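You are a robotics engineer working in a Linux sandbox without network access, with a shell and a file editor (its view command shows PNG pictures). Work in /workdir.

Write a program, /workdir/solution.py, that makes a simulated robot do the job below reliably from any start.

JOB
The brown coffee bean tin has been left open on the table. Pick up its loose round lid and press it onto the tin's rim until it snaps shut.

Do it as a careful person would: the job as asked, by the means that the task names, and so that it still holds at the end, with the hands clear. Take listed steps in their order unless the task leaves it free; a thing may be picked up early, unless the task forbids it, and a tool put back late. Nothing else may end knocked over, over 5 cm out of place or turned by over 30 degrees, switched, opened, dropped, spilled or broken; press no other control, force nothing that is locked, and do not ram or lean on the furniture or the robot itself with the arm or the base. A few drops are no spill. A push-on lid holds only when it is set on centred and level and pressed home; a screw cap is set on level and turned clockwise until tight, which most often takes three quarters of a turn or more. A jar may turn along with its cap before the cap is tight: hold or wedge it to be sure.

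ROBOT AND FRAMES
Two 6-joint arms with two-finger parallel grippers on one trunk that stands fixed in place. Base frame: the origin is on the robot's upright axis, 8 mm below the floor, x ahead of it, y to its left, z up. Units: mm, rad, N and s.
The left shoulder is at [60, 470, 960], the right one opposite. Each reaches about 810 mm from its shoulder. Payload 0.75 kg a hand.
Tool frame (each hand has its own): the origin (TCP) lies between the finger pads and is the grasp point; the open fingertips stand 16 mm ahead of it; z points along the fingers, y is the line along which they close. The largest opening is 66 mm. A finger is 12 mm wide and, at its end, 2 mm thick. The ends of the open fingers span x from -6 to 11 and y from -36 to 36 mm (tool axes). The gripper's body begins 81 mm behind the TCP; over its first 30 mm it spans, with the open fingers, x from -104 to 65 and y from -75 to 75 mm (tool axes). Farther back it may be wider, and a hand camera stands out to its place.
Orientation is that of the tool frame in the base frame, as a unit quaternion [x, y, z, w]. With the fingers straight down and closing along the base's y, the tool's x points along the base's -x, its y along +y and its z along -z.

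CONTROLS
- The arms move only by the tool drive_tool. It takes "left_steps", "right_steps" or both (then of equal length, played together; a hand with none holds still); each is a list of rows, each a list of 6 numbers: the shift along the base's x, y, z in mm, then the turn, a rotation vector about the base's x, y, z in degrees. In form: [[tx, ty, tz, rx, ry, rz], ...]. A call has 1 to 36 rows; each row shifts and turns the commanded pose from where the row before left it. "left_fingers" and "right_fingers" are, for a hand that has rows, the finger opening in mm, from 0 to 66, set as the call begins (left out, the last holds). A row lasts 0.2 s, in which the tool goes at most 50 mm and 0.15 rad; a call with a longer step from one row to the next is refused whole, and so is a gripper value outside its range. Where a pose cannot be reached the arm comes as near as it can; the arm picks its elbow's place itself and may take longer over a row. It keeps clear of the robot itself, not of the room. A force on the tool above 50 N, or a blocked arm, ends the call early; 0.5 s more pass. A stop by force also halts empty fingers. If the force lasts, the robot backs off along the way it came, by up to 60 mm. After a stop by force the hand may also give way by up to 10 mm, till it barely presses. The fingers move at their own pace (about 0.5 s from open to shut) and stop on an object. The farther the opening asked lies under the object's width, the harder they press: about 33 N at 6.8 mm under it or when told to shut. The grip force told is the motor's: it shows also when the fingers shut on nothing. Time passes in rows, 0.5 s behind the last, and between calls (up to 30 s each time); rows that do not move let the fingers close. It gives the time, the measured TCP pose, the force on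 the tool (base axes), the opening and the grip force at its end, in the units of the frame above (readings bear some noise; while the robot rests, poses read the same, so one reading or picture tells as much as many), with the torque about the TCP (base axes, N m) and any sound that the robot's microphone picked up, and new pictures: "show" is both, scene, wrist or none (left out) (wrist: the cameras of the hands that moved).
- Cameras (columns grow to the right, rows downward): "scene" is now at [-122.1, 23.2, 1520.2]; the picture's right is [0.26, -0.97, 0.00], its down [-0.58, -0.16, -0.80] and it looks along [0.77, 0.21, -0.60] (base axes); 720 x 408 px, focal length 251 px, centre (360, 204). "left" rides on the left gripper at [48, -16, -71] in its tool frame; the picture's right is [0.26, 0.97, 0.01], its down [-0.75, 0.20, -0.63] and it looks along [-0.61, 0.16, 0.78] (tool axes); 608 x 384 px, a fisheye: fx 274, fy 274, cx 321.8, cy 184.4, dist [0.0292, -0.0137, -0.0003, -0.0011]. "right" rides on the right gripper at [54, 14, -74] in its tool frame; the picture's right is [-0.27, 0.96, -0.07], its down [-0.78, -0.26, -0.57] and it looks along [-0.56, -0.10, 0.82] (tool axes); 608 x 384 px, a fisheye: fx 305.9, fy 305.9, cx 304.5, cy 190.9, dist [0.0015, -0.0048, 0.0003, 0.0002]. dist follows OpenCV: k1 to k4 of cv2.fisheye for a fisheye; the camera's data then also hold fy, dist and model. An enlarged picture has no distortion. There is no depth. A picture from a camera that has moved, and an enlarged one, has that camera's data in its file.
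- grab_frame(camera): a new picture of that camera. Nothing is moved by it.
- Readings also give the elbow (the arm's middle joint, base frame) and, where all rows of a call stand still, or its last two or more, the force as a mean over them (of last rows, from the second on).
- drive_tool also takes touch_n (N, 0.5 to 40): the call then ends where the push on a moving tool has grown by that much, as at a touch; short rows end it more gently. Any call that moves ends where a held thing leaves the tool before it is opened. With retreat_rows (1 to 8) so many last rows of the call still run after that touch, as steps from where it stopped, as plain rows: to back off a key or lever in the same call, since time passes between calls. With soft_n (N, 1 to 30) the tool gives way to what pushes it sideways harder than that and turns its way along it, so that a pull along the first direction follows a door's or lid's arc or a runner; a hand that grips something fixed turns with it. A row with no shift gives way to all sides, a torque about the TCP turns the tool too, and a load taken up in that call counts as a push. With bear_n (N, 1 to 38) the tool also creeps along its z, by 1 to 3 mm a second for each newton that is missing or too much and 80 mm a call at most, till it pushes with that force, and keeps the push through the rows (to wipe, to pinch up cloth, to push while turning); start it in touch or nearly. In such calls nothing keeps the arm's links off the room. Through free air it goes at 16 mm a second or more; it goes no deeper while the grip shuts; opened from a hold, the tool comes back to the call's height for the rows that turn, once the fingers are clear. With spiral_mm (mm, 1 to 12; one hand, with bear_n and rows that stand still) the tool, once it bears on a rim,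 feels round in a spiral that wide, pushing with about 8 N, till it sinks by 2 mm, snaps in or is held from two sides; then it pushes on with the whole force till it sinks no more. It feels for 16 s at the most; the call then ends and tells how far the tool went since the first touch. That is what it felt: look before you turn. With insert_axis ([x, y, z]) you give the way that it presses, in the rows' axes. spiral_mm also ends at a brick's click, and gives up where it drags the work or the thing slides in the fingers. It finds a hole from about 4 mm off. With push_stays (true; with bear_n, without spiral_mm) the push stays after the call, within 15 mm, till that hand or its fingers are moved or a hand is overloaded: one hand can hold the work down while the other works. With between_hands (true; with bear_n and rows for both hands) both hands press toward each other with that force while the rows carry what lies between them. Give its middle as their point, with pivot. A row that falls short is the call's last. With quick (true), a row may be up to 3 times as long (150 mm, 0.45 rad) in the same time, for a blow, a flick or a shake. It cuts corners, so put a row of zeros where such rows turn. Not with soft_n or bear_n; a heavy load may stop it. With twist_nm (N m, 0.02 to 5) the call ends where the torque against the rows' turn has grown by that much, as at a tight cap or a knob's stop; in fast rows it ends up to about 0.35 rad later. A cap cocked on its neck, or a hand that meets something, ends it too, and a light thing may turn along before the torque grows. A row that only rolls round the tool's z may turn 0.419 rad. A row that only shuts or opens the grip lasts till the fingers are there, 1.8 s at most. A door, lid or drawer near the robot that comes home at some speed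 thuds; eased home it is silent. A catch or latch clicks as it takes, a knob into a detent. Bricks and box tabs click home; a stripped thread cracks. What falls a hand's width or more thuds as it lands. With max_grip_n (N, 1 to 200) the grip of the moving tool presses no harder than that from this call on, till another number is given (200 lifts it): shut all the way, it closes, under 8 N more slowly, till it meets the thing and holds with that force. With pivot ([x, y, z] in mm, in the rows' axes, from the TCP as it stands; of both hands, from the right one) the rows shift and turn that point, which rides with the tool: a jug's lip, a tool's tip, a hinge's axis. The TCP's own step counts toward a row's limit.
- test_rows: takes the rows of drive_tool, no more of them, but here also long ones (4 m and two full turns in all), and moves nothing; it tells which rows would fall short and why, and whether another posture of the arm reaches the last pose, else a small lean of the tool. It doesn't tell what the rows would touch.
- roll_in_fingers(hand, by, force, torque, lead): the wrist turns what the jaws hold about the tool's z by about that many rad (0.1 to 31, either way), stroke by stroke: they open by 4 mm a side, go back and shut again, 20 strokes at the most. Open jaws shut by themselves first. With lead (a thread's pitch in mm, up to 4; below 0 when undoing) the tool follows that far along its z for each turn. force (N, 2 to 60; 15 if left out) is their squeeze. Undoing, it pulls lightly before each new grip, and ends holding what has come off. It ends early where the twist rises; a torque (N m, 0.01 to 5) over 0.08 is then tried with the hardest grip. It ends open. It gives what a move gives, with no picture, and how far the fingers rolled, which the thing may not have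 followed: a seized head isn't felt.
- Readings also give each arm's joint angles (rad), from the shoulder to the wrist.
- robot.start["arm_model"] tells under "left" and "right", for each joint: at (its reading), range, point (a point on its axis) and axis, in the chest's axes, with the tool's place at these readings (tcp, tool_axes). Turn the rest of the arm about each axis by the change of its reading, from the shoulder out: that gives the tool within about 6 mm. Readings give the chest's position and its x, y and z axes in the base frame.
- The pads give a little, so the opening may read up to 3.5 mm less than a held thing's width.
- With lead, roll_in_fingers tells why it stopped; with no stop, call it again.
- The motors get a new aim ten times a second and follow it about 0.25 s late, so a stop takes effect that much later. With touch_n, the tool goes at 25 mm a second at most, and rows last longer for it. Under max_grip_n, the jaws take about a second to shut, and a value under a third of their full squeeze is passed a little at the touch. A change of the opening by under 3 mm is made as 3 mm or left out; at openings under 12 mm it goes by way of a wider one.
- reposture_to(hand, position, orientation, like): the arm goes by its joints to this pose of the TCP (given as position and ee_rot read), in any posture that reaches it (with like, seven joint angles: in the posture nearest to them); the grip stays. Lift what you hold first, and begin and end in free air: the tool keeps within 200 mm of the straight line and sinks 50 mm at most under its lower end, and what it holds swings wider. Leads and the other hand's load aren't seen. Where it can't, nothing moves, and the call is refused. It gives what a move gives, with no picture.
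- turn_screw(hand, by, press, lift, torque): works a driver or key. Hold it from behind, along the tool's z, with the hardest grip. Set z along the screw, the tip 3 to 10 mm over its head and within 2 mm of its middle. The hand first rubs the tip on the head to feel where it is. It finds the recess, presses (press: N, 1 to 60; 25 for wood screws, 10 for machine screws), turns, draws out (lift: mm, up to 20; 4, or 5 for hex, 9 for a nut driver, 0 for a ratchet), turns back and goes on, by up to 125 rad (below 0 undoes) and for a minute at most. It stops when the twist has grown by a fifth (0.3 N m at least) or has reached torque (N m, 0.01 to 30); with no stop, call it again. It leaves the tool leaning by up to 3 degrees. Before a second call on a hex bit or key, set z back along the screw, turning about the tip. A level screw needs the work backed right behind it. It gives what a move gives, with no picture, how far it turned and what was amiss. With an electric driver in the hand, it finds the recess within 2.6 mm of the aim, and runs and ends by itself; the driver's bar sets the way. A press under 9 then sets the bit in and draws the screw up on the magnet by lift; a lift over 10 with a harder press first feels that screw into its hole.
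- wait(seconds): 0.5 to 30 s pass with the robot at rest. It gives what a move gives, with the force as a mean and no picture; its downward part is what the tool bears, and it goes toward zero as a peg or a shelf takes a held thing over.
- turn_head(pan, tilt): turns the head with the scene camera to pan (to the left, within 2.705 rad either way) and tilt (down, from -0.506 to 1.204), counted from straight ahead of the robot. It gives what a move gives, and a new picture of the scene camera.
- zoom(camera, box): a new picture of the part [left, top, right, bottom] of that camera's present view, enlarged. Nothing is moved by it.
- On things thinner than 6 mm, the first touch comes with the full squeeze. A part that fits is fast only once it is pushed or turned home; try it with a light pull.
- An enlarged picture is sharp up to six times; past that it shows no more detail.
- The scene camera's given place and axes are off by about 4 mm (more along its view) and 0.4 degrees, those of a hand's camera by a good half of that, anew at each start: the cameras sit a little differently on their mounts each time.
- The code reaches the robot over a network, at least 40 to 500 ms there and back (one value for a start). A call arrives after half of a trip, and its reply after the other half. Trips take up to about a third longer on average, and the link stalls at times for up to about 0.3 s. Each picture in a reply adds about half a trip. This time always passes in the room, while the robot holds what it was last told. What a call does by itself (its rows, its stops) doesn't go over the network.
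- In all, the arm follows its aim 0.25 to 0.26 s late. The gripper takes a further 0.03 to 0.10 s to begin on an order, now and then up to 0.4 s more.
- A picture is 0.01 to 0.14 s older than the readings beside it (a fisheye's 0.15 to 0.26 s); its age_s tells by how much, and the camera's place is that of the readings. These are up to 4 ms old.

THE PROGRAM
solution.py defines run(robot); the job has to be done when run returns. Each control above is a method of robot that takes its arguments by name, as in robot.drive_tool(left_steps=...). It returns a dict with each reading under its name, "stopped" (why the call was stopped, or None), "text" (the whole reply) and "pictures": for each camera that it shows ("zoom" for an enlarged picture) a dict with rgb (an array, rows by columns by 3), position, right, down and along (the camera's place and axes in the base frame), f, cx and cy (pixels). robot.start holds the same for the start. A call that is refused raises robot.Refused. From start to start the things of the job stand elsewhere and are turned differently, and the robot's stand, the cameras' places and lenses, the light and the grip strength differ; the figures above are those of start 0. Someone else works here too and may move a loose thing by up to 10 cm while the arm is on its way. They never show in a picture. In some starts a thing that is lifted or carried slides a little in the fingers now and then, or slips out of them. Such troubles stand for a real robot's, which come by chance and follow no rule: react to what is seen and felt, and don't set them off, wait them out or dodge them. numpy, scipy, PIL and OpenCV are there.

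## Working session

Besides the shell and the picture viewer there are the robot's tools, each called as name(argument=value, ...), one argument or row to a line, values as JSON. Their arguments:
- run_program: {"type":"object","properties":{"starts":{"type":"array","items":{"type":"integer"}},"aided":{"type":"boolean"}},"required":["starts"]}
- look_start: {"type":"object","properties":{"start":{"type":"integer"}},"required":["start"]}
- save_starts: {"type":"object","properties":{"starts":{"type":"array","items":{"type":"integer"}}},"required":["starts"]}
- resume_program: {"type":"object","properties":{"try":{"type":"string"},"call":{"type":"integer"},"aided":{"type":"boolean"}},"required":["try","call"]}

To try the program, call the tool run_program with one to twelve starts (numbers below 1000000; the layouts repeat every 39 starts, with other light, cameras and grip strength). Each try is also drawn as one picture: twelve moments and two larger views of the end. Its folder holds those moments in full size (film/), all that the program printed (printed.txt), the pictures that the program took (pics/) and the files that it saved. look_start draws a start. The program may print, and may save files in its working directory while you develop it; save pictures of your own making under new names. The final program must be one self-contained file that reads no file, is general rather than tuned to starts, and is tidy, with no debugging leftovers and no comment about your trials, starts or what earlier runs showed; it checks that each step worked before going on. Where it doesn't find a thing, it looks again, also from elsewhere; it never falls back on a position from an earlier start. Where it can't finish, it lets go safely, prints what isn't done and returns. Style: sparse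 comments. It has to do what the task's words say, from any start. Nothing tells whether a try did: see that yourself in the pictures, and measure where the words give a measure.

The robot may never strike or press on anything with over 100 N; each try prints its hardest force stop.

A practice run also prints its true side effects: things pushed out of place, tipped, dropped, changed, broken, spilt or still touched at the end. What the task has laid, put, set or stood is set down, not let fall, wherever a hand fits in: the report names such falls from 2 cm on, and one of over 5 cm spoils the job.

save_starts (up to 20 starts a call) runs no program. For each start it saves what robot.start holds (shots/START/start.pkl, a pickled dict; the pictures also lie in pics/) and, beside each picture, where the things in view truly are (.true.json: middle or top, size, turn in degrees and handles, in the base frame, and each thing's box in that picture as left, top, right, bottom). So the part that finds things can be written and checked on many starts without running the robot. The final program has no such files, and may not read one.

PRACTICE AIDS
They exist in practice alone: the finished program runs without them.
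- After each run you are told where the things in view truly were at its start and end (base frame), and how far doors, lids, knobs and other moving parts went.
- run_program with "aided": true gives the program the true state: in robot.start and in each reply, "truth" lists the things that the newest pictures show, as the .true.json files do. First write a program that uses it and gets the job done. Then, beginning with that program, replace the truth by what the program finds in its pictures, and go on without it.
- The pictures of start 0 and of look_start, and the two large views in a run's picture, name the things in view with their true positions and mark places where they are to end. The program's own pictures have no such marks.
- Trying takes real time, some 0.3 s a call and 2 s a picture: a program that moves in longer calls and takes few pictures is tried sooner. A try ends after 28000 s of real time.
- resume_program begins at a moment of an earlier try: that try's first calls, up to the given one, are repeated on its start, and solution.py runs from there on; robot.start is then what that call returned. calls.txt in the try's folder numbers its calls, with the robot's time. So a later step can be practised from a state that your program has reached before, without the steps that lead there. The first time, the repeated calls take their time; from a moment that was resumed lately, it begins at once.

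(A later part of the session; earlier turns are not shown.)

```bash
cd /workdir && cat > lay.py <<'E'
import pickle,json,numpy as np
def truth(s):
    out={}
    for c in('scene','left','right'):
        t=json.load(open(f'shots/{s}/pics/000_{c}.true.json'))
        for x in t['things']:
            n=x['name']
            if n=='lid':
                if x['size'][0]<80: n='jarlid'
                elif x['centre'][2]>790: n='brazil bean tin'
            out[n]=x
    return out
if __name__=='__main__':
  for s in range(39):
    o=truth(s)
    T=np.array(o['kenya bean tin']['centre']);L=np.array(o['lid']['centre'])
    B=np.array(o['brazil bean tin']['centre']) if 'brazil bean tin' in o else None
    d=T-L
    print(s,'tin',T,'lid',L,o['lid']['size'],o['lid']['tilt'],'d %.0f ang %.0f'%(np.hypot(*d[:2]),np.degrees(np.arctan2(d[1],d[0]))), 'brazil',None if B is None else (B[:2],round(np.hypot(*(B-L)[:2]))), 'reachL(tin) %.0f R(lid) %.0f L(lid) %.0f R(tin) %.0f'%(np.hypot(T[0]-60,T[1]-470),np.hypot(L[0]-60,L[1]+470),np.hypot(L[0]-60,L[1]-470),np.hypot(T[0]-60,T[1]+470)))
E
python3 lay.py
python3 -c "
import pickle,numpy as np,cv2
ims=[]
for s in range(18,39):
    d=pickle.load(open(f'/workdir/shots/{s}/start.pkl','rb'))
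    im=cv2.resize(d['pictures']['scene']['rgb'],(540,306),interpolation=cv2.INTER_AREA); cv2.putText(im,str(s),(5,20),0,.7,(255,255,0),2)
    ims.append(im)
im=np.vstack([np.hstack(ims[i:i+3]) for i in range(0,21,3)])
cv2.imwrite(f'/workdir/pics/m3.png',im[...,::-1])
"
```

```text
0 tin [ 528. -124.  786.] lid [517.  74. 734.] [91.0, 91.0, 12.0] 0 d 198 ang -87 brazil (array([656., 231.]), 210) reachL(tin) 756 R(lid) 710 L(lid) 605 R(tin) 582
1 tin [ 552. -267.  773.] lid [438. -21. 721.] [91.0, 91.0, 12.0] 0 d 271 ang -65 brazil (array([659., 193.]), 308) reachL(tin) 886 R(lid) 587 L(lid) 620 R(tin) 532
2 tin [ 504. -212.  787.] lid [491. -17. 735.] [91.0, 91.0, 12.0] 0 d 195 ang -86 brazil (array([729., 161.]), 297) reachL(tin) 814 R(lid) 625 L(lid) 650 R(tin) 514
3 tin [ 474. -205.  778.] lid [502. -32. 726.] [91.0, 91.0, 12.0] 0 d 175 ang -99 brazil (array([669., 194.]), 281) reachL(tin) 792 R(lid) 622 L(lid) 669 R(tin) 492
4 tin [ 442. -218.  777.] lid [433. -19. 725.] [91.0, 91.0, 12.0] 0 d 199 ang -87 brazil (array([628., 216.]), 305) reachL(tin) 787 R(lid) 585 L(lid) 615 R(tin) 458
5 tin [ 558. -135.  776.] lid [430.  80. 724.] [91.0, 91.0, 12.0] 0 d 250 ang -59 brazil (array([657., 311.]), 324) reachL(tin) 784 R(lid) 663 L(lid) 538 R(tin) 600
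6 tin [ 567. -196.  780.] lid [444.  11. 728.] [91.0, 91.0, 12.0] 0 d 241 ang -59 brazil (array([628., 220.]), 278) reachL(tin) 837 R(lid) 615 L(lid) 598 R(tin) 576
7 tin [ 475. -265.  773.] lid [507.  35. 721.] [91.0, 91.0, 12.0] 0 d 302 ang -96 brazil (array([671.,  92.]), 174) reachL(tin) 844 R(lid) 674 L(lid) 624 R(tin) 463
8 tin [ 622. -239.  781.] lid [526.  61. 729.] [91.0, 91.0, 12.0] 0 d 315 ang -72 brazil None reachL(tin) 905 R(lid) 706 L(lid) 620 R(tin) 608
9 tin [ 650. -208.  785.] lid [512.  31. 733.] [91.0, 91.0, 12.0] 0 d 276 ang -60 brazil (array([690., 127.]), 202) reachL(tin) 899 R(lid) 675 L(lid) 630 R(tin) 646
10 tin [ 556. -215.  776.] lid [517.  34. 724.] [91.0, 91.0, 12.0] 0 d 252 ang -81 brazil (array([661., 206.]), 224) reachL(tin) 846 R(lid) 680 L(lid) 632 R(tin) 558
11 tin [ 542. -214.  781.] lid [482.  98. 729.] [91.0, 91.0, 12.0] 0 d 318 ang -79 brazil (array([632., 231.]), 200) reachL(tin) 837 R(lid) 708 L(lid) 563 R(tin) 546
12 tin [474.  45. 770.] lid [596. 135. 718.] [91.0, 91.0, 12.0] 0 d 152 ang -144 brazil None reachL(tin) 593 R(lid) 808 L(lid) 632 R(tin) 661
13 tin [ 594. -124.  778.] lid [477. -61. 726.] [91.0, 91.0, 12.0] 0 d 133 ang -28 brazil (array([419., 139.]), 208) reachL(tin) 799 R(lid) 584 L(lid) 675 R(tin) 636
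14 tin [ 606. -144.  774.] lid [536.  44. 722.] [91.0, 91.0, 12.0] 0 d 201 ang -70 brazil (array([616., 256.]), 227) reachL(tin) 822 R(lid) 701 L(lid) 639 R(tin) 636
15 tin [455.  48. 780.] lid [557.  87. 728.] [91.0, 91.0, 12.0] 0 d 109 ang -159 brazil None reachL(tin) 578 R(lid) 746 L(lid) 627 R(tin) 651
16 tin [582. -98. 784.] lid [462.  16. 732.] [91.0, 91.0, 12.0] 0 d 166 ang -44 brazil (array([461., 212.]), 196) reachL(tin) 771 R(lid) 631 L(lid) 606 R(tin) 641
17 tin [ 573. -174.  788.] lid [529.  69. 736.] [91.0, 91.0, 12.0] 0 d 247 ang -80 brazil None reachL(tin) 823 R(lid) 714 L(lid) 617 R(tin) 592
18 tin [ 630. -111.  773.] lid [484.  75. 721.] [91.0, 91.0, 12.0] 0 d 236 ang -52 brazil (array([633., 218.]), 207) reachL(tin) 814 R(lid) 691 L(lid) 579 R(tin) 674
19 tin [ 599. -203.  769.] lid [497.  35. 717.] [91.0, 91.0, 12.0] 0 d 259 ang -67 brazil (array([684., 242.]), 279) reachL(tin) 862 R(lid) 668 L(lid) 617 R(tin) 602
20 tin [ 640. -204.  780.] lid [533. -63. 728.] [91.0, 91.0, 12.0] 0 d 177 ang -53 brazil (array([439., 152.]), 235) reachL(tin) 889 R(lid) 624 L(lid) 713 R(tin) 638
21 tin [ 692. -197.  781.] lid [544.  40. 729.] [91.0, 91.0, 12.0] 0 d 279 ang -58 brazil (array([694., 145.]), 183) reachL(tin) 919 R(lid) 703 L(lid) 647 R(tin) 688
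22 tin [554. -95. 781.] lid [420.  70. 729.] [91.0, 91.0, 12.0] 0 d 213 ang -51 brazil (array([467., 222.]), 159) reachL(tin) 751 R(lid) 649 L(lid) 538 R(tin) 620
23 tin [ 568. -130.  774.] lid [485. -25. 722.] [91.0, 91.0, 12.0] 0 d 134 ang -52 brazil (array([642., 271.]), 335) reachL(tin) 786 R(lid) 615 L(lid) 652 R(tin) 611
24 tin [ 591. -144.  774.] lid [535.  47. 722.] [91.0, 91.0, 12.0] 0 d 199 ang -74 brazil (array([682., 172.]), 193) reachL(tin) 812 R(lid) 702 L(lid) 636 R(tin) 623
25 tin [544. -80. 777.] lid [539.  49. 725.] [91.0, 91.0, 12.0] 0 d 129 ang -88 brazil None reachL(tin) 733 R(lid) 706 L(lid) 638 R(tin) 622
26 tin [ 606. -142.  777.] lid [545.  31. 725.] [91.0, 91.0, 12.0] 0 d 183 ang -71 brazil (array([665., 149.]), 168) reachL(tin) 820 R(lid) 697 L(lid) 654 R(tin) 637
27 tin [ 589. -182.  787.] lid [499. 144. 735.] [91.0, 91.0, 12.0] 0 d 338 ang -75 brazil (array([644., 254.]), 182) reachL(tin) 840 R(lid) 755 L(lid) 547 R(tin) 602
28 tin [ 556. -102.  771.] lid [479. 134. 719.] [91.0, 91.0, 12.0] 0 d 248 ang -72 brazil (array([606., 318.]), 224) reachL(tin) 757 R(lid) 735 L(lid) 537 R(tin) 618
29 tin [455.   7. 774.] lid [515. 115. 722.] [91.0, 91.0, 12.0] 0 d 124 ang -119 brazil (array([724., 166.]), 215) reachL(tin) 609 R(lid) 741 L(lid) 577 R(tin) 619
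30 tin [ 570. -160.  783.] lid [516.  40. 731.] [91.0, 91.0, 12.0] 0 d 207 ang -75 brazil (array([678., 136.]), 188) reachL(tin) 811 R(lid) 684 L(lid) 627 R(tin) 597
31 tin [ 662. -254.  771.] lid [526.  -5. 719.] [91.0, 91.0, 12.0] 0 d 284 ang -61 brazil (array([668., 139.]), 202) reachL(tin) 942 R(lid) 658 L(lid) 665 R(tin) 640
32 tin [ 585. -226.  776.] lid [486.  48. 724.] [91.0, 91.0, 12.0] 0 d 291 ang -70 brazil None reachL(tin) 872 R(lid) 671 L(lid) 600 R(tin) 579
33 tin [561. -96. 780.] lid [494.  18. 728.] [91.0, 91.0, 12.0] 0 d 132 ang -60 brazil None reachL(tin) 756 R(lid) 653 L(lid) 627 R(tin) 625
34 tin [ 565. -109.  770.] lid [567.  39. 718.] [91.0, 91.0, 12.0] 0 d 148 ang -91 brazil (array([633., 263.]), 234) reachL(tin) 768 R(lid) 718 L(lid) 665 R(tin) 621
35 tin [ 508. -103.  785.] lid [385.  27. 733.] [91.0, 91.0, 12.0] 0 d 179 ang -47 brazil (array([410., 216.]), 191) reachL(tin) 727 R(lid) 594 L(lid) 549 R(tin) 579
36 tin [426.  38. 786.] lid [631. 214. 734.] [91.0, 91.0, 12.0] 0 d 270 ang -139 brazil None reachL(tin) 566 R(lid) 891 L(lid) 626 R(tin) 626
37 tin [508. -73. 775.] lid [425.  14. 723.] [91.0, 91.0, 12.0] 0 d 120 ang -46 brazil (array([416., 222.]), 208) reachL(tin) 704 R(lid) 606 L(lid) 584 R(tin) 599
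38 tin [ 570. -149.  777.] lid [489.  36. 725.] [91.0, 91.0, 12.0] 0 d 202 ang -66 brazil None reachL(tin) 802 R(lid) 663 L(lid) 610 R(tin) 603
```

View /workdir/pics/m3.png

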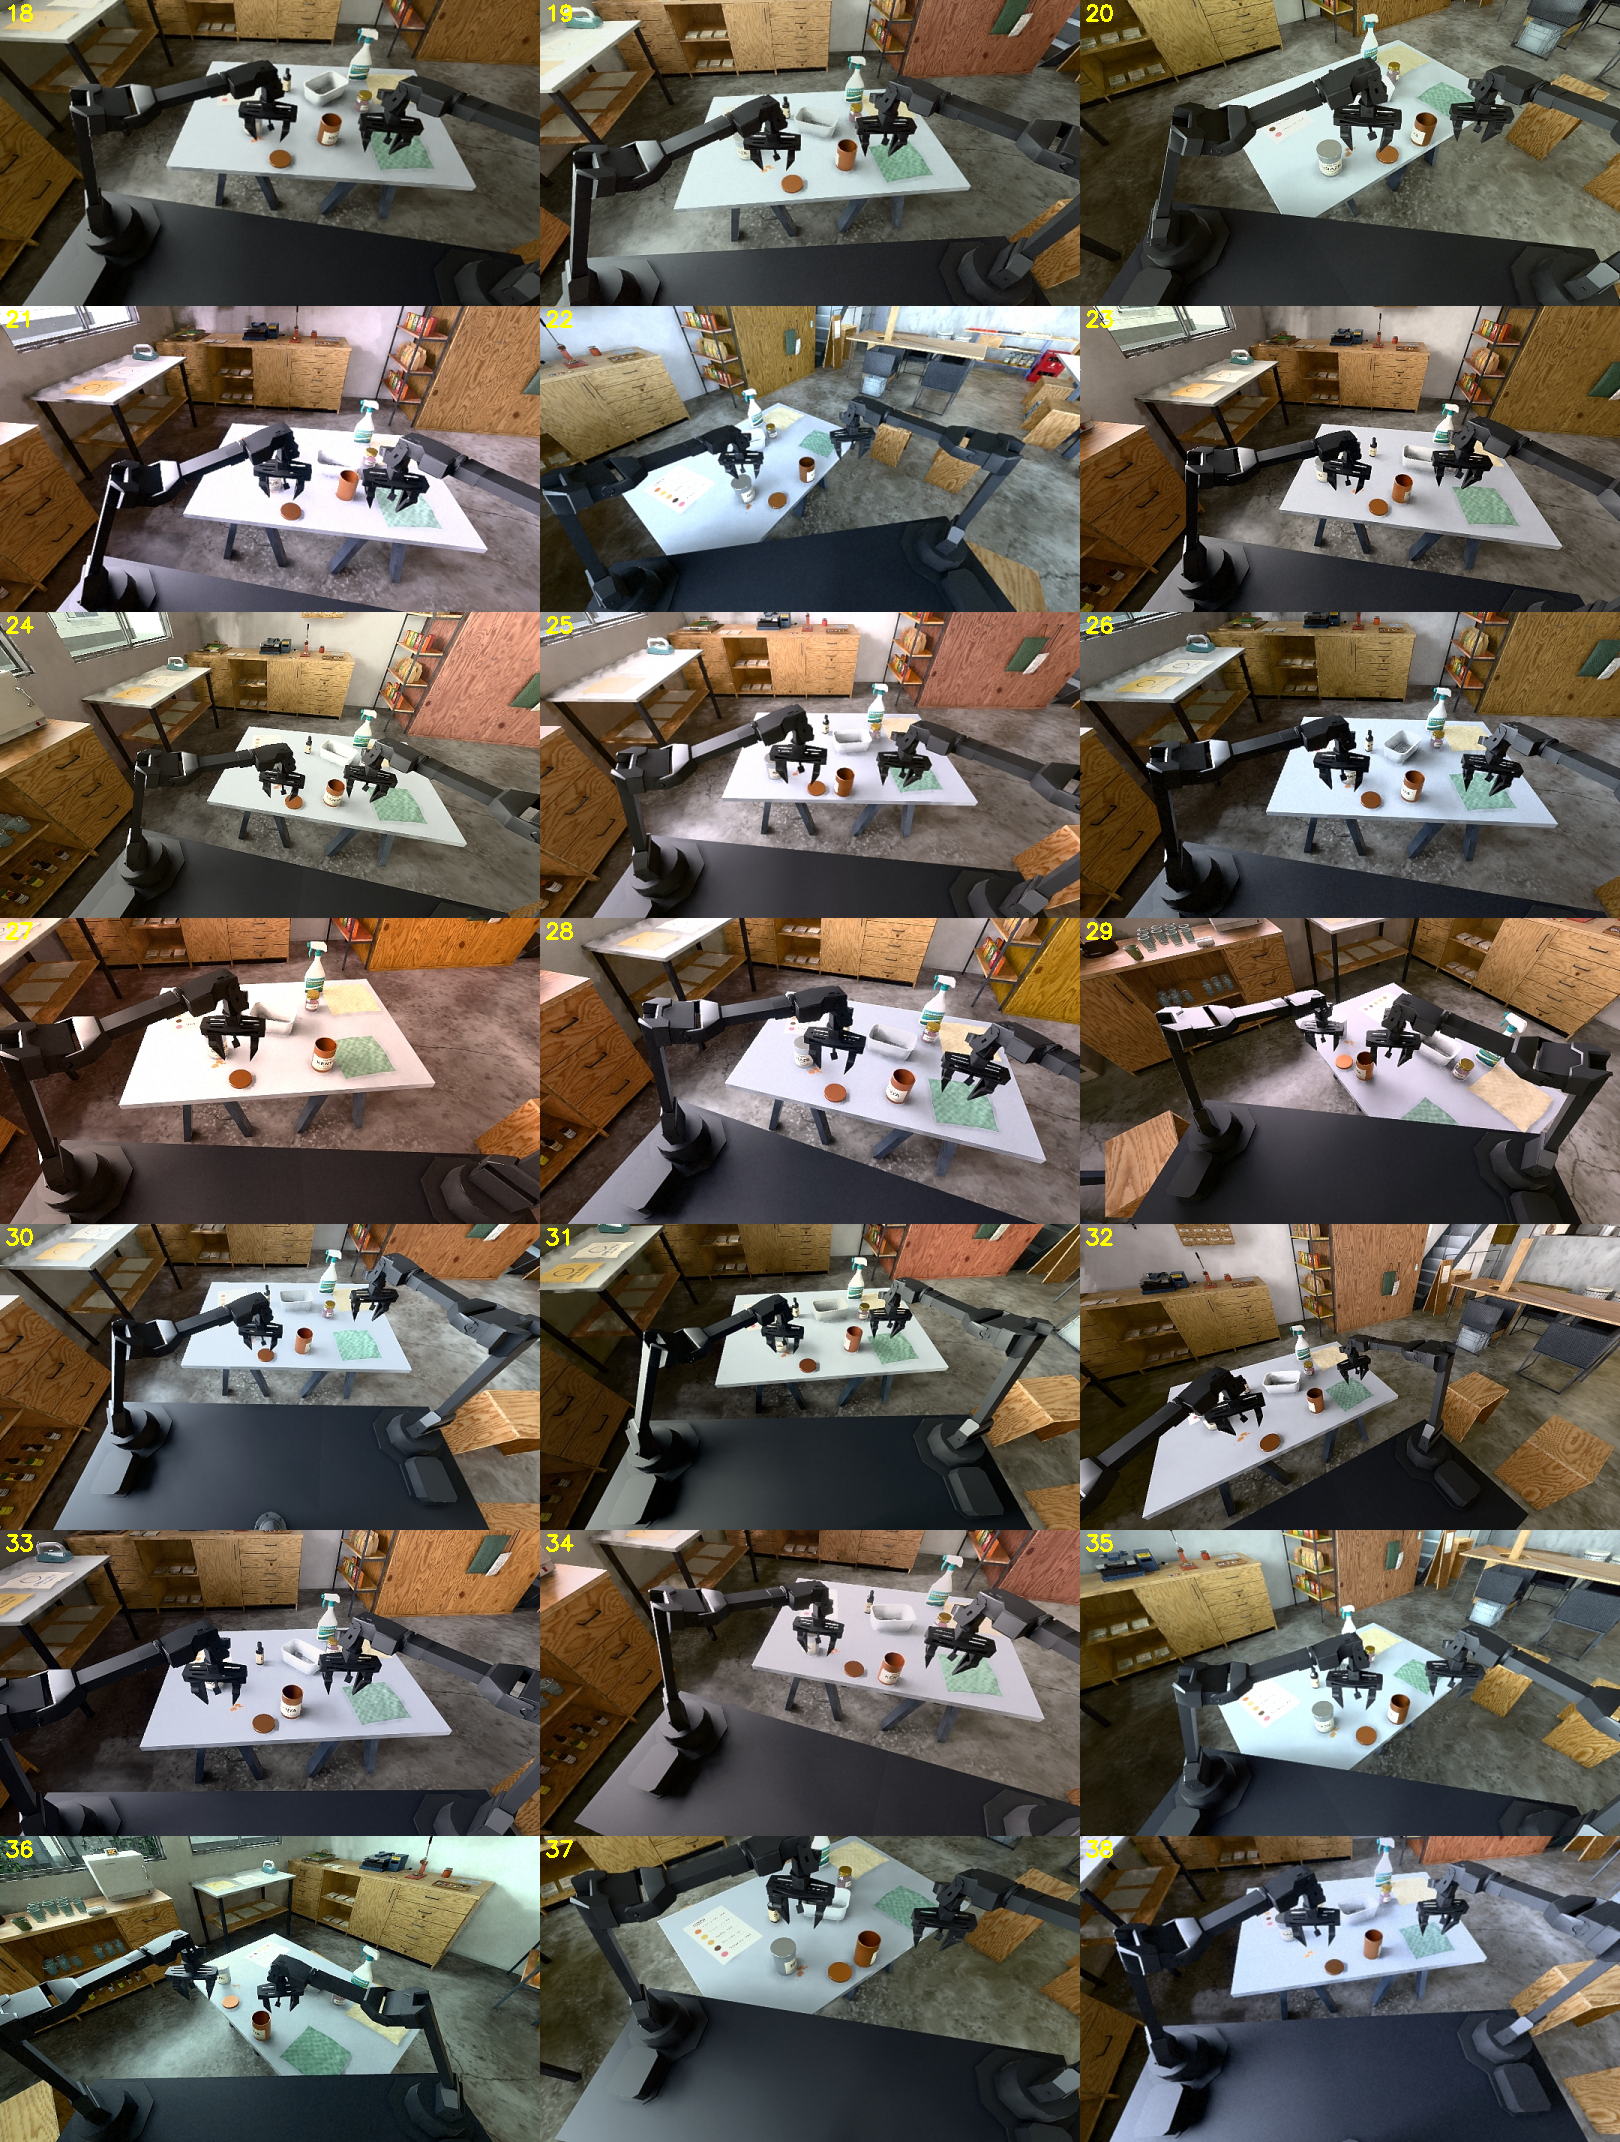

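save_starts(
  starts=[39,40,78,117,1000,1001,5002,77777,123456,900001],
)

```text
shots/39: start.pkl, pics/000_scene.true.json, pics/000_right.true.json, pics/000_left.true.json
shots/40: start.pkl, pics/000_scene.true.json, pics/000_right.true.json, pics/000_left.true.json
shots/78: start.pkl, pics/000_scene.true.json, pics/000_right.true.json, pics/000_left.true.json
shots/117: start.pkl, pics/000_scene.true.json, pics/000_right.true.json, pics/000_left.true.json
shots/1000: start.pkl, pics/000_scene.true.json, pics/000_right.true.json, pics/000_left.true.json
shots/1001: start.pkl, pics/000_scene.true.json, pics/000_right.true.json, pics/000_left.true.json
shots/5002: start.pkl, pics/000_scene.true.json, pics/000_right.true.json, pics/000_left.true.json
shots/77777: start.pkl, pics/000_scene.true.json, pics/000_right.true.json, pics/000_left.true.json
shots/123456: start.pkl, pics/000_scene.true.json, pics/000_right.true.json, pics/000_left.true.json
shots/900001: start.pkl, pics/000_scene.true.json, pics/000_right.true.json, pics/000_left.true.json
```

```bash
cd /workdir && python3 -c "
from lay import *
from scipy.spatial.transform import Rotation as R
np.set_printoptions(precision=2,suppress=True,linewidth=200)
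for s in [0,39,78,117,1,40,1000,1001,5002,77777,123456,900001]:
    o=truth(s)
    print(s,s%39,[(o[k]['centre'],o[k]['size'],o[k]['tilt']) for k in('kenya bean tin','lid')])
for s in list(range(10))+[39,78]:
    d=pickle.load(open(f'shots/{s}/start.pkl','rb'))
    l=[]
    for h in('left','right'):
        M=R.from_quat(d[h+'_ee_rot']).as_matrix();p=d['pictures'][h]
        l+=[(M.T@(p['position']-d[h+'_position'])).round(),M.T@p['along'],p['f'],d[h+'_grip_width']]
    print(s,*l)
"
```

```text
0 0 [([528.0, -124.0, 786.0], [84.0, 84.0, 116.0], 0), ([517.0, 74.0, 734.0], [91.0, 91.0, 12.0], 0)]
39 0 [([528.0, -123.0, 786.0], [84.0, 84.0, 116.0], 0), ([517.0, 74.0, 734.0], [91.0, 91.0, 12.0], 0)]
78 0 [([528.0, -123.0, 786.0], [84.0, 84.0, 116.0], 0), ([517.0, 74.0, 734.0], [91.0, 91.0, 12.0], 0)]
117 0 [([528.0, -124.0, 786.0], [84.0, 84.0, 116.0], 0), ([517.0, 74.0, 734.0], [91.0, 91.0, 12.0], 0)]
1 1 [([552.0, -267.0, 773.0], [84.0, 84.0, 116.0], 0), ([438.0, -21.0, 721.0], [91.0, 91.0, 12.0], 0)]
40 1 [([552.0, -267.0, 773.0], [84.0, 84.0, 116.0], 0), ([438.0, -21.0, 721.0], [91.0, 91.0, 12.0], 0)]
1000 25 [([544.0, -80.0, 777.0], [84.0, 84.0, 116.0], 0), ([539.0, 49.0, 725.0], [91.0, 91.0, 12.0], 0)]
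1001 26 [([606.0, -142.0, 777.0], [84.0, 84.0, 116.0], 0), ([545.0, 31.0, 725.0], [91.0, 91.0, 12.0], 0)]
5002 10 [([556.0, -215.0, 776.0], [84.0, 84.0, 116.0], 0), ([517.0, 34.0, 724.0], [91.0, 91.0, 12.0], 0)]
77777 11 [([542.0, -214.0, 781.0], [84.0, 84.0, 116.0], 0), ([482.0, 98.0, 729.0], [91.0, 91.0, 12.0], 0)]
123456 21 [([692.0, -197.0, 781.0], [84.0, 84.0, 116.0], 0), ([544.0, 40.0, 729.0], [91.0, 91.0, 12.0], 0)]
900001 37 [([508.0, -73.0, 775.0], [84.0, 84.0, 116.0], 0), ([425.0, 14.0, 723.0], [91.0, 91.0, 12.0], 0)]
0 [ 48. -16. -71.] [-0.61  0.16  0.78] 274.0 66.0 [ 53.  14. -74.] [-0.56 -0.1   0.82] 305.9 66.0
1 [ 46. -19. -68.] [-0.59  0.18  0.78] 286.4 66.0 [ 52.  20. -72.] [-0.62 -0.16  0.77] 294.8 66.0
2 [ 49.  -8. -75.] [-0.6   0.19  0.78] 292.6 66.0 [ 52.  19. -70.] [-0.62 -0.14  0.77] 314.7 66.0
3 [ 53.  -8. -71.] [-0.54  0.22  0.81] 271.8 65.9 [ 49.  12. -74.] [-0.62 -0.2   0.76] 278.0 65.9
4 [ 51.  -9. -71.] [-0.6   0.19  0.77] 296.1 65.9 [ 56.  16. -74.] [-0.52 -0.12  0.85] 317.8 65.9
5 [ 51. -13. -69.] [-0.63  0.17  0.76] 294.6 66.0 [ 50.  19. -71.] [-0.61 -0.12  0.79] 324.3 66.0
6 [ 54.  -8. -71.] [-0.54  0.17  0.82] 274.7 66.0 [ 56.  16. -74.] [-0.63 -0.13  0.77] 299.8 66.0
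7 [ 53.  -8. -69.] [-0.52  0.21  0.83] 305.9 66.0 [ 55.  16. -74.] [-0.63 -0.21  0.75] 295.9 66.0
8 [ 52. -14. -75.] [-0.5   0.16  0.85] 293.7 65.9 [ 52.   9. -74.] [-0.63 -0.2   0.75] 290.1 65.9
9 [ 53. -17. -74.] [-0.58  0.23  0.78] 305.8 65.9 [ 52.  10. -75.] [-0.62 -0.11  0.78] 296.1 65.9
39 [ 49. -12. -71.] [-0.56  0.2   0.8 ] 310.3 66.0 [ 50.   8. -72.] [-0.52 -0.13  0.84] 265.3 66.0
78 [ 55.  -8. -72.] [-0.64  0.1   0.76] 300.9 66.0 [ 50.  18. -74.] [-0.53 -0.17  0.83] 290.3 66.0
```

```bash
cd /workdir && cat > ortho.py <<'E'
from lay import *
import cv2
def ortho(p,z,x0=0,x1=1000,y0=-700,y1=700,s=2.5):
    X,Y=np.meshgrid(np.arange(x1,x0,-s),np.arange(y1,y0,-s),indexing='ij')
    P=np.stack([X,Y,np.full_like(X,z)],-1)-p['position']
    d=P@p['along'];u=P@p['right']/d*p['f']+p['cx']-.5;v=P@p['down']/d*p['f']+p['cy']-.5
    im=cv2.remap(p['rgb'],u.astype('f4'),v.astype('f4'),cv2.INTER_LINEAR)
    for x in range(x0,x1,100): cv2.line(im,(0,int((x1-x)/s)),(im.shape[1],int((x1-x)/s)),(255,0,0) if x%500 else (0,255,0),1)
    return im
ims=[]
for s in (0,4,9,12,13,15,21,35,36):
    d=pickle.load(open(f'shots/{s}/start.pkl','rb'))
    im=ortho(d['pictures']['scene'],truth(s)['lid']['foot_top_z'][0] if s!=9 else 833);cv2.putText(im,str(s),(5,20),0,.7,(255,255,0),2)
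    ims.append(im)
cv2.imwrite('pics/o.png',np.vstack([np.hstack(ims[i:i+3]) for i in (0,3,6)])[...,::-1])
E
python3 ortho.py
```

```text
(no output)
```

View /workdir/pics/o.png

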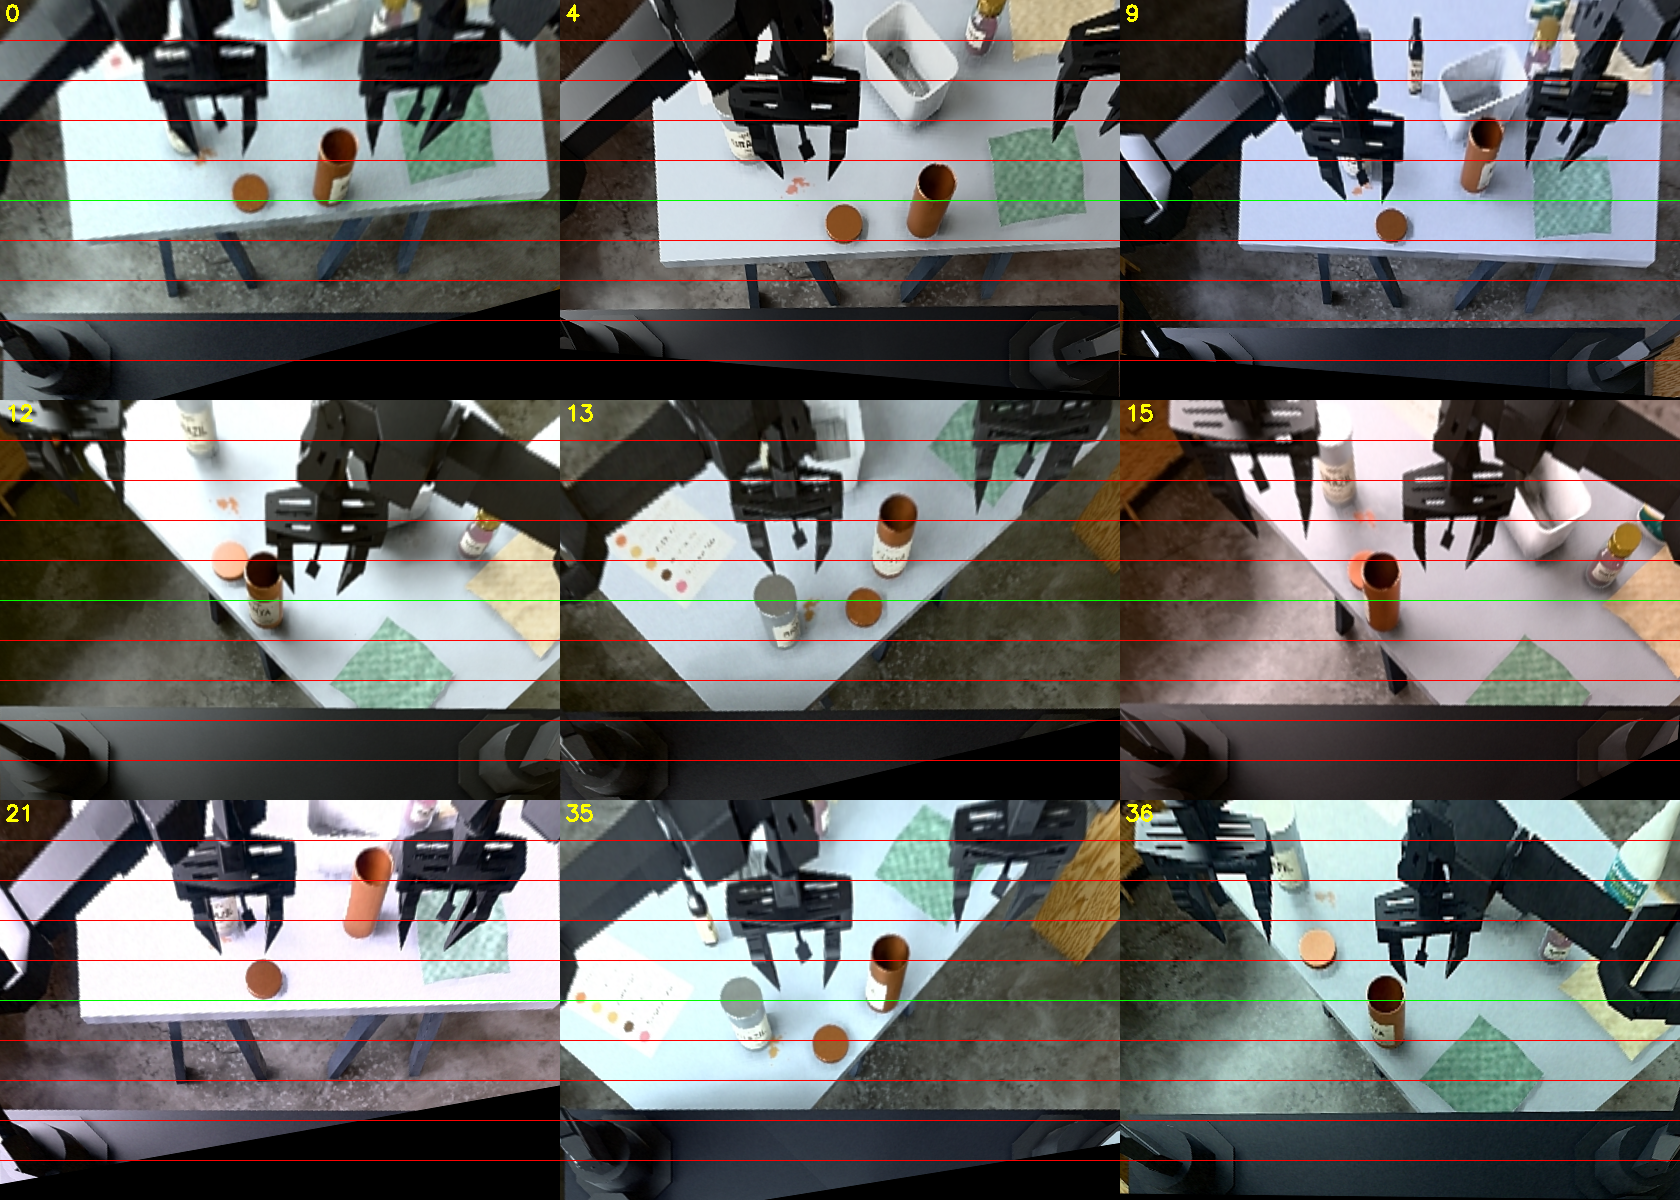

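```bash
cd /workdir && cat > solution.py <<'E'
import numpy as np, pickle
from scipy.spatial.transform import Rotation as Rot
np.set_printoptions(precision=2,suppress=True,linewidth=200)
def frame(az,pitch,up=1):
    az,pitch=np.radians([az,pitch])
    z=np.array([np.cos(az)*np.cos(pitch),np.sin(az)*np.cos(pitch),-np.sin(pitch)])
    x=up*np.array([-np.sin(az),np.cos(az),0])
    return np.column_stack([x,np.cross(z,x),z])
def proj(p,P):
    P=np.asarray(P)-p['position'];d=P@p['along']
    return np.array([P@p['right']/d*p['f']+p['cx'],P@p['down']/d*p['f']+p['cy']])
def run(robot):
    def sh(r,h='right'): print(r['time_s'],r[h+'_position'],r[h+'_ee_rot'],r[h+'_force'],r[h+'_joint angles'],r[h+'_grip_width'],r['stopped'])
    r=robot.turn_head(pan=0,tilt=0.9);cam=r['pictures']['scene']
    print(r['text'])
    def zoom(P,w):
        u,v=proj(cam,P);z=robot.zoom(camera='scene',box=[u-w,v-w,u+w,v+w]);p=z['pictures']['zoom'];print(z['text'][:300],p['rgb'].shape,{k:v for k,v in p.items() if k!='rgb'})
    zoom([433,-19,725],30);zoom([442,-218,777],40)
    r=robot.drive_tool(left_steps=[[0,25,5,0,0,0]]*10);sh(r,'left');print(r['text'])
    for i in range(2): r=robot.drive_tool(right_steps=[[0]*6]);sh(r)
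    for i in range(4): r=robot.drive_tool(right_steps=[[0,0,-1,0,0,0]]*2);sh(r)
    for i in range(6): r=robot.drive_tool(right_steps=[[0,0,1,0,0,0]]*2);sh(r)
    for i in range(4): r=robot.drive_tool(right_steps=[[0,1,0,0,0,0]]*2);sh(r)
    for az,pitch in((90,0),(0,0),(45,0)):
        try:
            r=robot.reposture_to(hand='right',position=[400,-100,1020],orientation=list(Rot.from_matrix(frame(az,pitch)).as_quat()));sh(r)
            zoom(np.array(r['right_position'])-90*frame(az,pitch)[:,2],70)
        except robot.Refused as e: print(e)
    P=np.array(r['right_position']);M=Rot.from_quat(r['right_ee_rot']).as_matrix()
    for az in(30,40,50,60):
      for pitch in (0,20):
        t=robot.test_rows(right_steps=[[325-P[0],-20-P[1],0,*np.degrees(Rot.from_matrix(frame(az,pitch)@M.T).as_rotvec())],[0,0,725-P[2],0,0,0]])
        print(az,pitch,{k:v for k,v in t.items()})
E
```

```text
(no output)
```

run_program(
  starts=[4],
  aided=true,
)

```text
start 4: the program ran to its end; ended at 29 s after 34 calls; force stops 0; side effects: none; picture: runs/005_start4/film.png
truly, at the start (base frame, mm): kenya bean tin middle [442.0, -218.0, 777.0], turned 72.0 degrees; lid middle [433.0, -19.0, 725.0], turned -92.0 degrees; table wiping cloth middle [554.0, -503.0, 720.0], its own corners [[425.0, -410.0, 720.0], [458.0, -626.0, 720.0], [676.0, -593.0, 720.0], [643.0, -378.0, 720.0]], 100% lying open; lid middle [628.0, 216.0, 832.0], turned -69.0 degrees
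truly, at the end (base frame, mm): kenya bean tin middle [442.0, -218.0, 777.0], turned 72.0 degrees; lid middle [433.0, -19.0, 725.0], turned -92.0 degrees; lid middle [628.0, 216.0, 832.0], turned -69.0 degrees; brazil bean tin middle [628.0, 216.0, 777.0], turned -69.0 degrees
 mm and 0.0 rad; no clear posture reaches the last pose from here; it does with the tool turned by [-0.209, 0.175, 0.0] rad about the base axes)", 'truth': [{'name': 'kenya bean tin', 'centre': [442.0, -218.0, 777.0], 'size': [84.0, 84.0, 116.0], 'yaw': 72.0, 'tilt': 0, 'foot_top_z': [719.0, 835.0]}, {'name': 'lid', 'centre': [433.0, -19.0, 725.0], 'size': [91.0, 91.0, 12.0], 'yaw': -92.0, 'tilt': 0, 'foot_top_z': [719.0, 731.0]}, {'name': 'lid', 'centre': [628.0, 216.0, 832.0], 'size': [91.0, 91.0, 12.0], 'yaw': -69.0, 'tilt': 0, 'foot_top_z': [826.0, 838.0]}, {'name': 'brazil bean tin', 'centre': [628.0, 216.0, 777.0], 'size': [84.0, 84.0, 116.0], 'yaw': -69.0, 'tilt': 0, 'foot_top_z': [719.0, 835.0]}], 'pictures': {}}
60 0 {'stopped': None, 'text': "right hand would fall short: row 2 (row 2: the arm would meet the robot's body; short by 52.0 mm and 0.0 rad; no clear posture reaches the last pose from here; it does with the tool turned by [-0.227, 0.122, 0.0] rad about the base axes)", 'right hand would fall short': "row 2 (row 2: the arm would meet the robot's body; short by 52.0 mm and 0.0 rad; no clear posture reaches the last pose from here; it does with the tool turned by [-0.227, 0.122, 0.0] rad about the base axes)", 'truth': [{'name': 'kenya bean tin', 'centre': [442.0, -218.0, 777.0], 'size': [84.0, 84.0, 116.0], 'yaw': 72.0, 'tilt': 0, 'foot_top_z': [719.0, 835.0]}, {'name': 'lid', 'centre': [433.0, -19.0, 725.0], 'size': [91.0, 91.0, 12.0], 'yaw': -92.0, 'tilt': 0, 'foot_top_z': [719.0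, 731.0]}, {'name': 'lid', 'centre': [628.0, 216.0, 832.0], 'size': [91.0, 91.0, 12.0], 'yaw': -69.0, 'tilt': 0, 'foot_top_z': [826.0, 838.0]}, {'name': 'brazil bean tin', 'centre': [628.0, 216.0, 777.0], 'size': [84.0, 84.0, 116.0], 'yaw': -69.0, 'tilt': 0, 'foot_top_z': [719.0, 835.0]}], 'pictures': {}}
60 20 {'stopped': None, 'text': 'every row is in reach', 'every row is in reach': '', 'truth': [{'name': 'kenya bean tin', 'centre': [442.0, -218.0, 777.0], 'size': [84.0, 84.0, 116.0], 'yaw': 72.0, 'tilt': 0, 'foot_top_z': [719.0, 835.0]}, {'name': 'lid', 'centre': [433.0, -19.0, 725.0], 'size': [91.0, 91.0, 12.0], 'yaw': -92.0, 'tilt': 0, 'foot_top_z': [719.0, 731.0]}, {'name': 'lid', 'centre': [628.0, 216.0, 832.0], 'size': [91.0, 91.0, 12.0], 'yaw': -69.0, 'tilt': 0, 'foot_top_z': [826.0, 838.0]}, {'name': 'brazil bean tin', 'centre': [628.0, 216.0, 777.0], 'size': [84.0, 84.0, 116.0], 'yaw': -69.0, 'tilt': 0, 'foot_top_z': [719.0, 835.0]}], 'pictures': {}}
```

```bash
cd /workdir && ls runs/005_start4 runs/005_start4/*/ && sed "s/'truth.*//; s/'right hand would.*//" runs/005_start4/printed.txt | grep -v '^left_\|^right_\|^chest' | cut -c1-420
```

```text
runs/005_start4:
calls.txt
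film
film.png
pics
printed.txt
solution.py

runs/005_start4/film/:
00_0s.png
01_1s.png
02_1s.png
03_7s.png
04_7s.png
05_12s.png
06_12s.png
07_18s.png
08_18s.png
09_26s.png
10_26s.png
11_29s.png

runs/005_start4/pics/:
000_left.json
000_left.png
000_right.json
000_right.png
000_scene.json
000_scene.png
001_scene.json
001_scene.png
002_zoom.json
002_zoom.png
003_zoom.json
003_zoom.png
025_zoom.json
025_zoom.png
028_zoom.json
028_zoom.png
030_zoom.json
030_zoom.png
time_s: 1.1
head pan, tilt: [-0.002, 0.902]
6.80 times; it has an f, cx and cy of its own (408, 720, 3) {'position': array([-130.8,   -0.1, 1498.9]), 'right': array([-0., -1.,  0.]), 'down': array([-0.78,  0.  , -0.62]), 'along': array([ 0.62, -0.  , -0.78]), 'f': 2158.4, 'cx': 319.9, 'cy': 119.7, 'age_s': 0.099}
5.10 times; it has an f, cx and cy of its own (408, 720, 3) {'position': array([-130.8,   -0.1, 1498.9]), 'right': array([-0., -1.,  0.]), 'down': array([-0.78,  0.  , -0.62]), 'along': array([ 0.62, -0.  , -0.78]), 'f': 1618.8, 'cx': -21.0, 'cy': 208.1, 'age_s': 0.109}
4.0 [288.5, 293.1, 1105.5] [0.0, 1.0, 0.004, -0.007] [9.5, -10.3, 6.1] [0.656, -0.213, 0.0, 1.653, 0.002, 1.719, 0.656] 65.9 None
time_s: 4.0
left joints allow a turn about the tool's z of: [3.665, -2.269]
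head pan, tilt: [-0.002, 0.902]
4.8 [340.2, -358.9, 1053.0] [-0.001, 1.0, 0.0, -0.004] [5.4, 2.3, 3.1] [0.375, -0.185, 0.0, 1.799, 0.003, 1.536, 0.374] 65.9 None
5.6 [340.2, -358.9, 1053.0] [-0.001, 1.0, 0.0, -0.004] [4.7, 2.3, 3.9] [0.375, -0.185, 0.0, 1.799, 0.003, 1.536, 0.374] 65.9 None
6.6 [340.7, -358.7, 1052.3] [-0.001, 1.0, 0.001, -0.003] [6.1, 3.1, 7.0] [0.375, -0.185, 0.0, 1.801, 0.003, 1.531, 0.374] 65.9 None
7.8 [341.0, -358.4, 1051.2] [-0.001, 1.0, 0.001, -0.002] [5.5, 2.7, 6.5] [0.375, -0.185, 0.0, 1.806, 0.003, 1.524, 0.374] 65.9 None
8.8 [340.6, -358.4, 1048.3] [-0.001, 1.0, 0.001, -0.003] [6.9, 1.9, 6.2] [0.375, -0.185, 0.0, 1.815, 0.003, 1.517, 0.374] 65.9 None
9.7 [340.8, -358.3, 1046.6] [-0.001, 1.0, 0.001, -0.002] [6.4, 1.6, 6.2] [0.375, -0.185, 0.0, 1.82, 0.003, 1.51, 0.374] 65.9 None
10.7 [340.7, -358.4, 1046.4] [-0.001, 1.0, 0.001, -0.002] [-0.7, 0.0, -1.2] [0.375, -0.185, 0.0, 1.82, 0.003, 1.51, 0.374] 65.9 None
11.7 [339.7, -358.9, 1046.7] [-0.001, 1.0, 0.0, -0.004] [-2.7, -1.2, -6.1] [0.375, -0.185, 0.0, 1.82, 0.003, 1.515, 0.374] 65.9 None
12.7 [339.1, -359.1, 1047.6] [-0.001, 1.0, -0.001, -0.006] [-6.4, -2.2, -8.1] [0.375, -0.185, 0.0, 1.817, 0.003, 1.522, 0.374] 65.9 None
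13.7 [338.9, -359.4, 1049.6] [-0.001, 1.0, -0.001, -0.007] [-5.5, -1.7, -8.3] [0.375, -0.185, 0.0, 1.812, 0.003, 1.529, 0.374] 65.9 None
14.7 [339.1, -359.3, 1051.4] [-0.001, 1.0, -0.001, -0.007] [-5.0, -2.1, -8.6] [0.375, -0.185, 0.0, 1.805, 0.003, 1.536, 0.374] 65.9 None
15.6 [339.1, -359.2, 1052.9] [-0.001, 1.0, -0.001, -0.007] [-5.3, -3.0, -9.4] [0.375, -0.185, 0.0, 1.799, 0.003, 1.541, 0.374] 65.9 None
16.6 [339.6, -358.0, 1054.5] [-0.002, 1.0, 0.0, -0.005] [-5.8, -3.0, -6.6] [0.379, -0.185, 0.0, 1.794, 0.003, 1.543, 0.375] 65.9 None
17.6 [338.9, -356.1, 1054.7] [-0.002, 1.0, 0.0, -0.004] [-6.7, -4.5, -7.9] [0.386, -0.185, 0.0, 1.794, 0.003, 1.543, 0.382] 65.9 None
18.6 [338.5, -354.3, 1055.3] [-0.001, 1.0, 0.0, -0.004] [-8.3, -4.0, -8.4] [0.391, -0.185, 0.0, 1.792, 0.003, 1.543, 0.387] 65.9 None
19.6 [338.8, -352.5, 1056.5] [-0.001, 1.0, 0.001, -0.002] [-8.6, -4.9, -8.1] [0.396, -0.185, 0.0, 1.787, 0.003, 1.543, 0.393] 65.9 None
22.4 [400.1, -100.9, 1018.5] [-0.001, 0.708, 0.706, -0.002] [2.1, -0.2, 5.5] [0.461, 0.351, 0.0, 1.958, 1.885, 1.237, -0.791] 65.9 None
2.91 times; it has an f, cx and cy of its own (408, 720, 3) {'position': array([-130.8,   -0.1, 1498.9]), 'right': array([-0., -1.,  0.]), 'down': array([-0.78,  0.  , -0.62]), 'along': array([ 0.62, -0.  , -0.78]), 'f': 925.0, 'cx': 111.4, 'cy': 359.9, 'age_s': 0.108}
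26.2 [400.5, -103.0, 1013.3] [0.5, 0.506, 0.492, 0.501] [-4.5, -13.0, 3.4] [1.204, 0.389, 0.0, 1.906, 1.335, -1.292, 0.738] 65.9 None
2.91 times; it has an f, cx and cy of its own (408, 720, 3) {'position': array([-130.9,   -0.1, 1498.9]), 'right': array([-0., -1.,  0.]), 'down': array([-0.78,  0.  , -0.62]), 'along': array([ 0.62, -0.  , -0.78]), 'f': 925.0, 'cx': 215.7, 'cy': 268.1, 'age_s': 0.095}
28.5 [401.1, -97.4, 1002.2] [0.275, 0.664, 0.641, 0.268] [8.2, 11.3, -9.0] [0.86, 0.199, 0.0, 2.265, 0.103, -0.862, 1.503] 65.9 None
2.91 times; it has an f, cx and cy of its own (408, 720, 3) {'position': array([-130.8,   -0.1, 1498.9]), 'right': array([-0., -1.,  0.]), 'down': array([-0.78,  0.  , -0.62]), 'along': array([ 0.62, -0.  , -0.78]), 'f': 925.0, 'cx': 142.3, 'cy': 285.3, 'age_s': 0.078}
30 0 {'stopped': None, 'text': "right hand would fall short: row 2 (row 2: the arm would meet the robot's body; short by 124.0 mm and 0.0 rad; no clear posture reaches the last pose from here)", 
30 20 {'stopped': None, 'text': "right hand would fall short: row 2 (row 2: the arm would meet the robot's body; short by 58.0 mm and 0.0 rad; no clear posture reaches the last pose from here; it does with the tool turned by [-0.262, 0.454, 0.0] rad about the base axes)", 
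40 0 {'stopped': None, 'text': "right hand would fall short: row 2 (row 2: the arm would meet the robot's body; short by 123.0 mm and 0.0 rad; no clear posture reaches the last pose from here; it does with the tool turned by [0.0, 0.0, 0.262] rad about the base axes)", 
40 20 {'stopped': None, 'text': "right hand would fall short: row 2 (row 2: the arm would meet the robot's body; short by 52.0 mm and 0.0 rad; no clear posture reaches the last pose from here; it does with the tool turned by [-0.175, 0.192, 0.0] rad about the base axes)", 
50 0 {'stopped': None, 'text': "right hand would fall short: row 2 (row 2: the arm would meet the robot's body; short by 118.0 mm and 0.0 rad; no clear posture reaches the last pose from here; it does with the tool turned by [0.0, 0.0, 0.262] rad about the base axes)", 
50 20 {'stopped': None, 'text': "right hand would fall short: row 2 (row 2: the arm would meet the robot's body; short by 46.0 mm and 0.0 rad; no clear posture reaches the last pose from here; it does with the tool turned by [-0.209, 0.175, 0.0] rad about the base axes)", 
60 0 {'stopped': None, 'text': "right hand would fall short: row 2 (row 2: the arm would meet the robot's body; short by 52.0 mm and 0.0 rad; no clear posture reaches the last pose from here; it does with the tool turned by [-0.227, 0.122, 0.0] rad about the base axes)", 
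60 20 {'stopped': None, 'text': 'every row is in reach', 'every row is in reach': '', 
```

```bash
cd /workdir && cat > mont.py <<'E'
import sys,cv2,numpy as np,os
def mont(files,out,cols=2,w=720,h=408):
    ims=[]
    for f in files:
        im=cv2.imread(f) if isinstance(f,str) else f
        s=min(w/im.shape[1],h/im.shape[0]);im=cv2.resize(im,None,fx=s,fy=s,interpolation=cv2.INTER_AREA)[:h,:w]
        c=np.zeros((h,w,3),'u1');c[:im.shape[0],:im.shape[1]]=im
        if isinstance(f,str): cv2.putText(c,'/'.join(f.split('/')[-3::2])[:-4],(3,14),0,.45,(0,255,255),1)
        ims.append(c)
    while len(ims)%cols: ims.append(np.zeros((h,w,3),'u1'))
    cv2.imwrite(out,np.vstack([np.hstack(ims[i:i+cols]) for i in range(0,len(ims),cols)]))
if __name__=='__main__':
    w=int(sys.argv[2]);mont(sys.argv[3:],'/workdir/pics/v.png',int(sys.argv[1]),w,int(w*.6))
E
python3 mont.py 2 720 runs/005_start4/pics/*zoom.png runs/005_start4/film/11*
```

```text
(no output)
```

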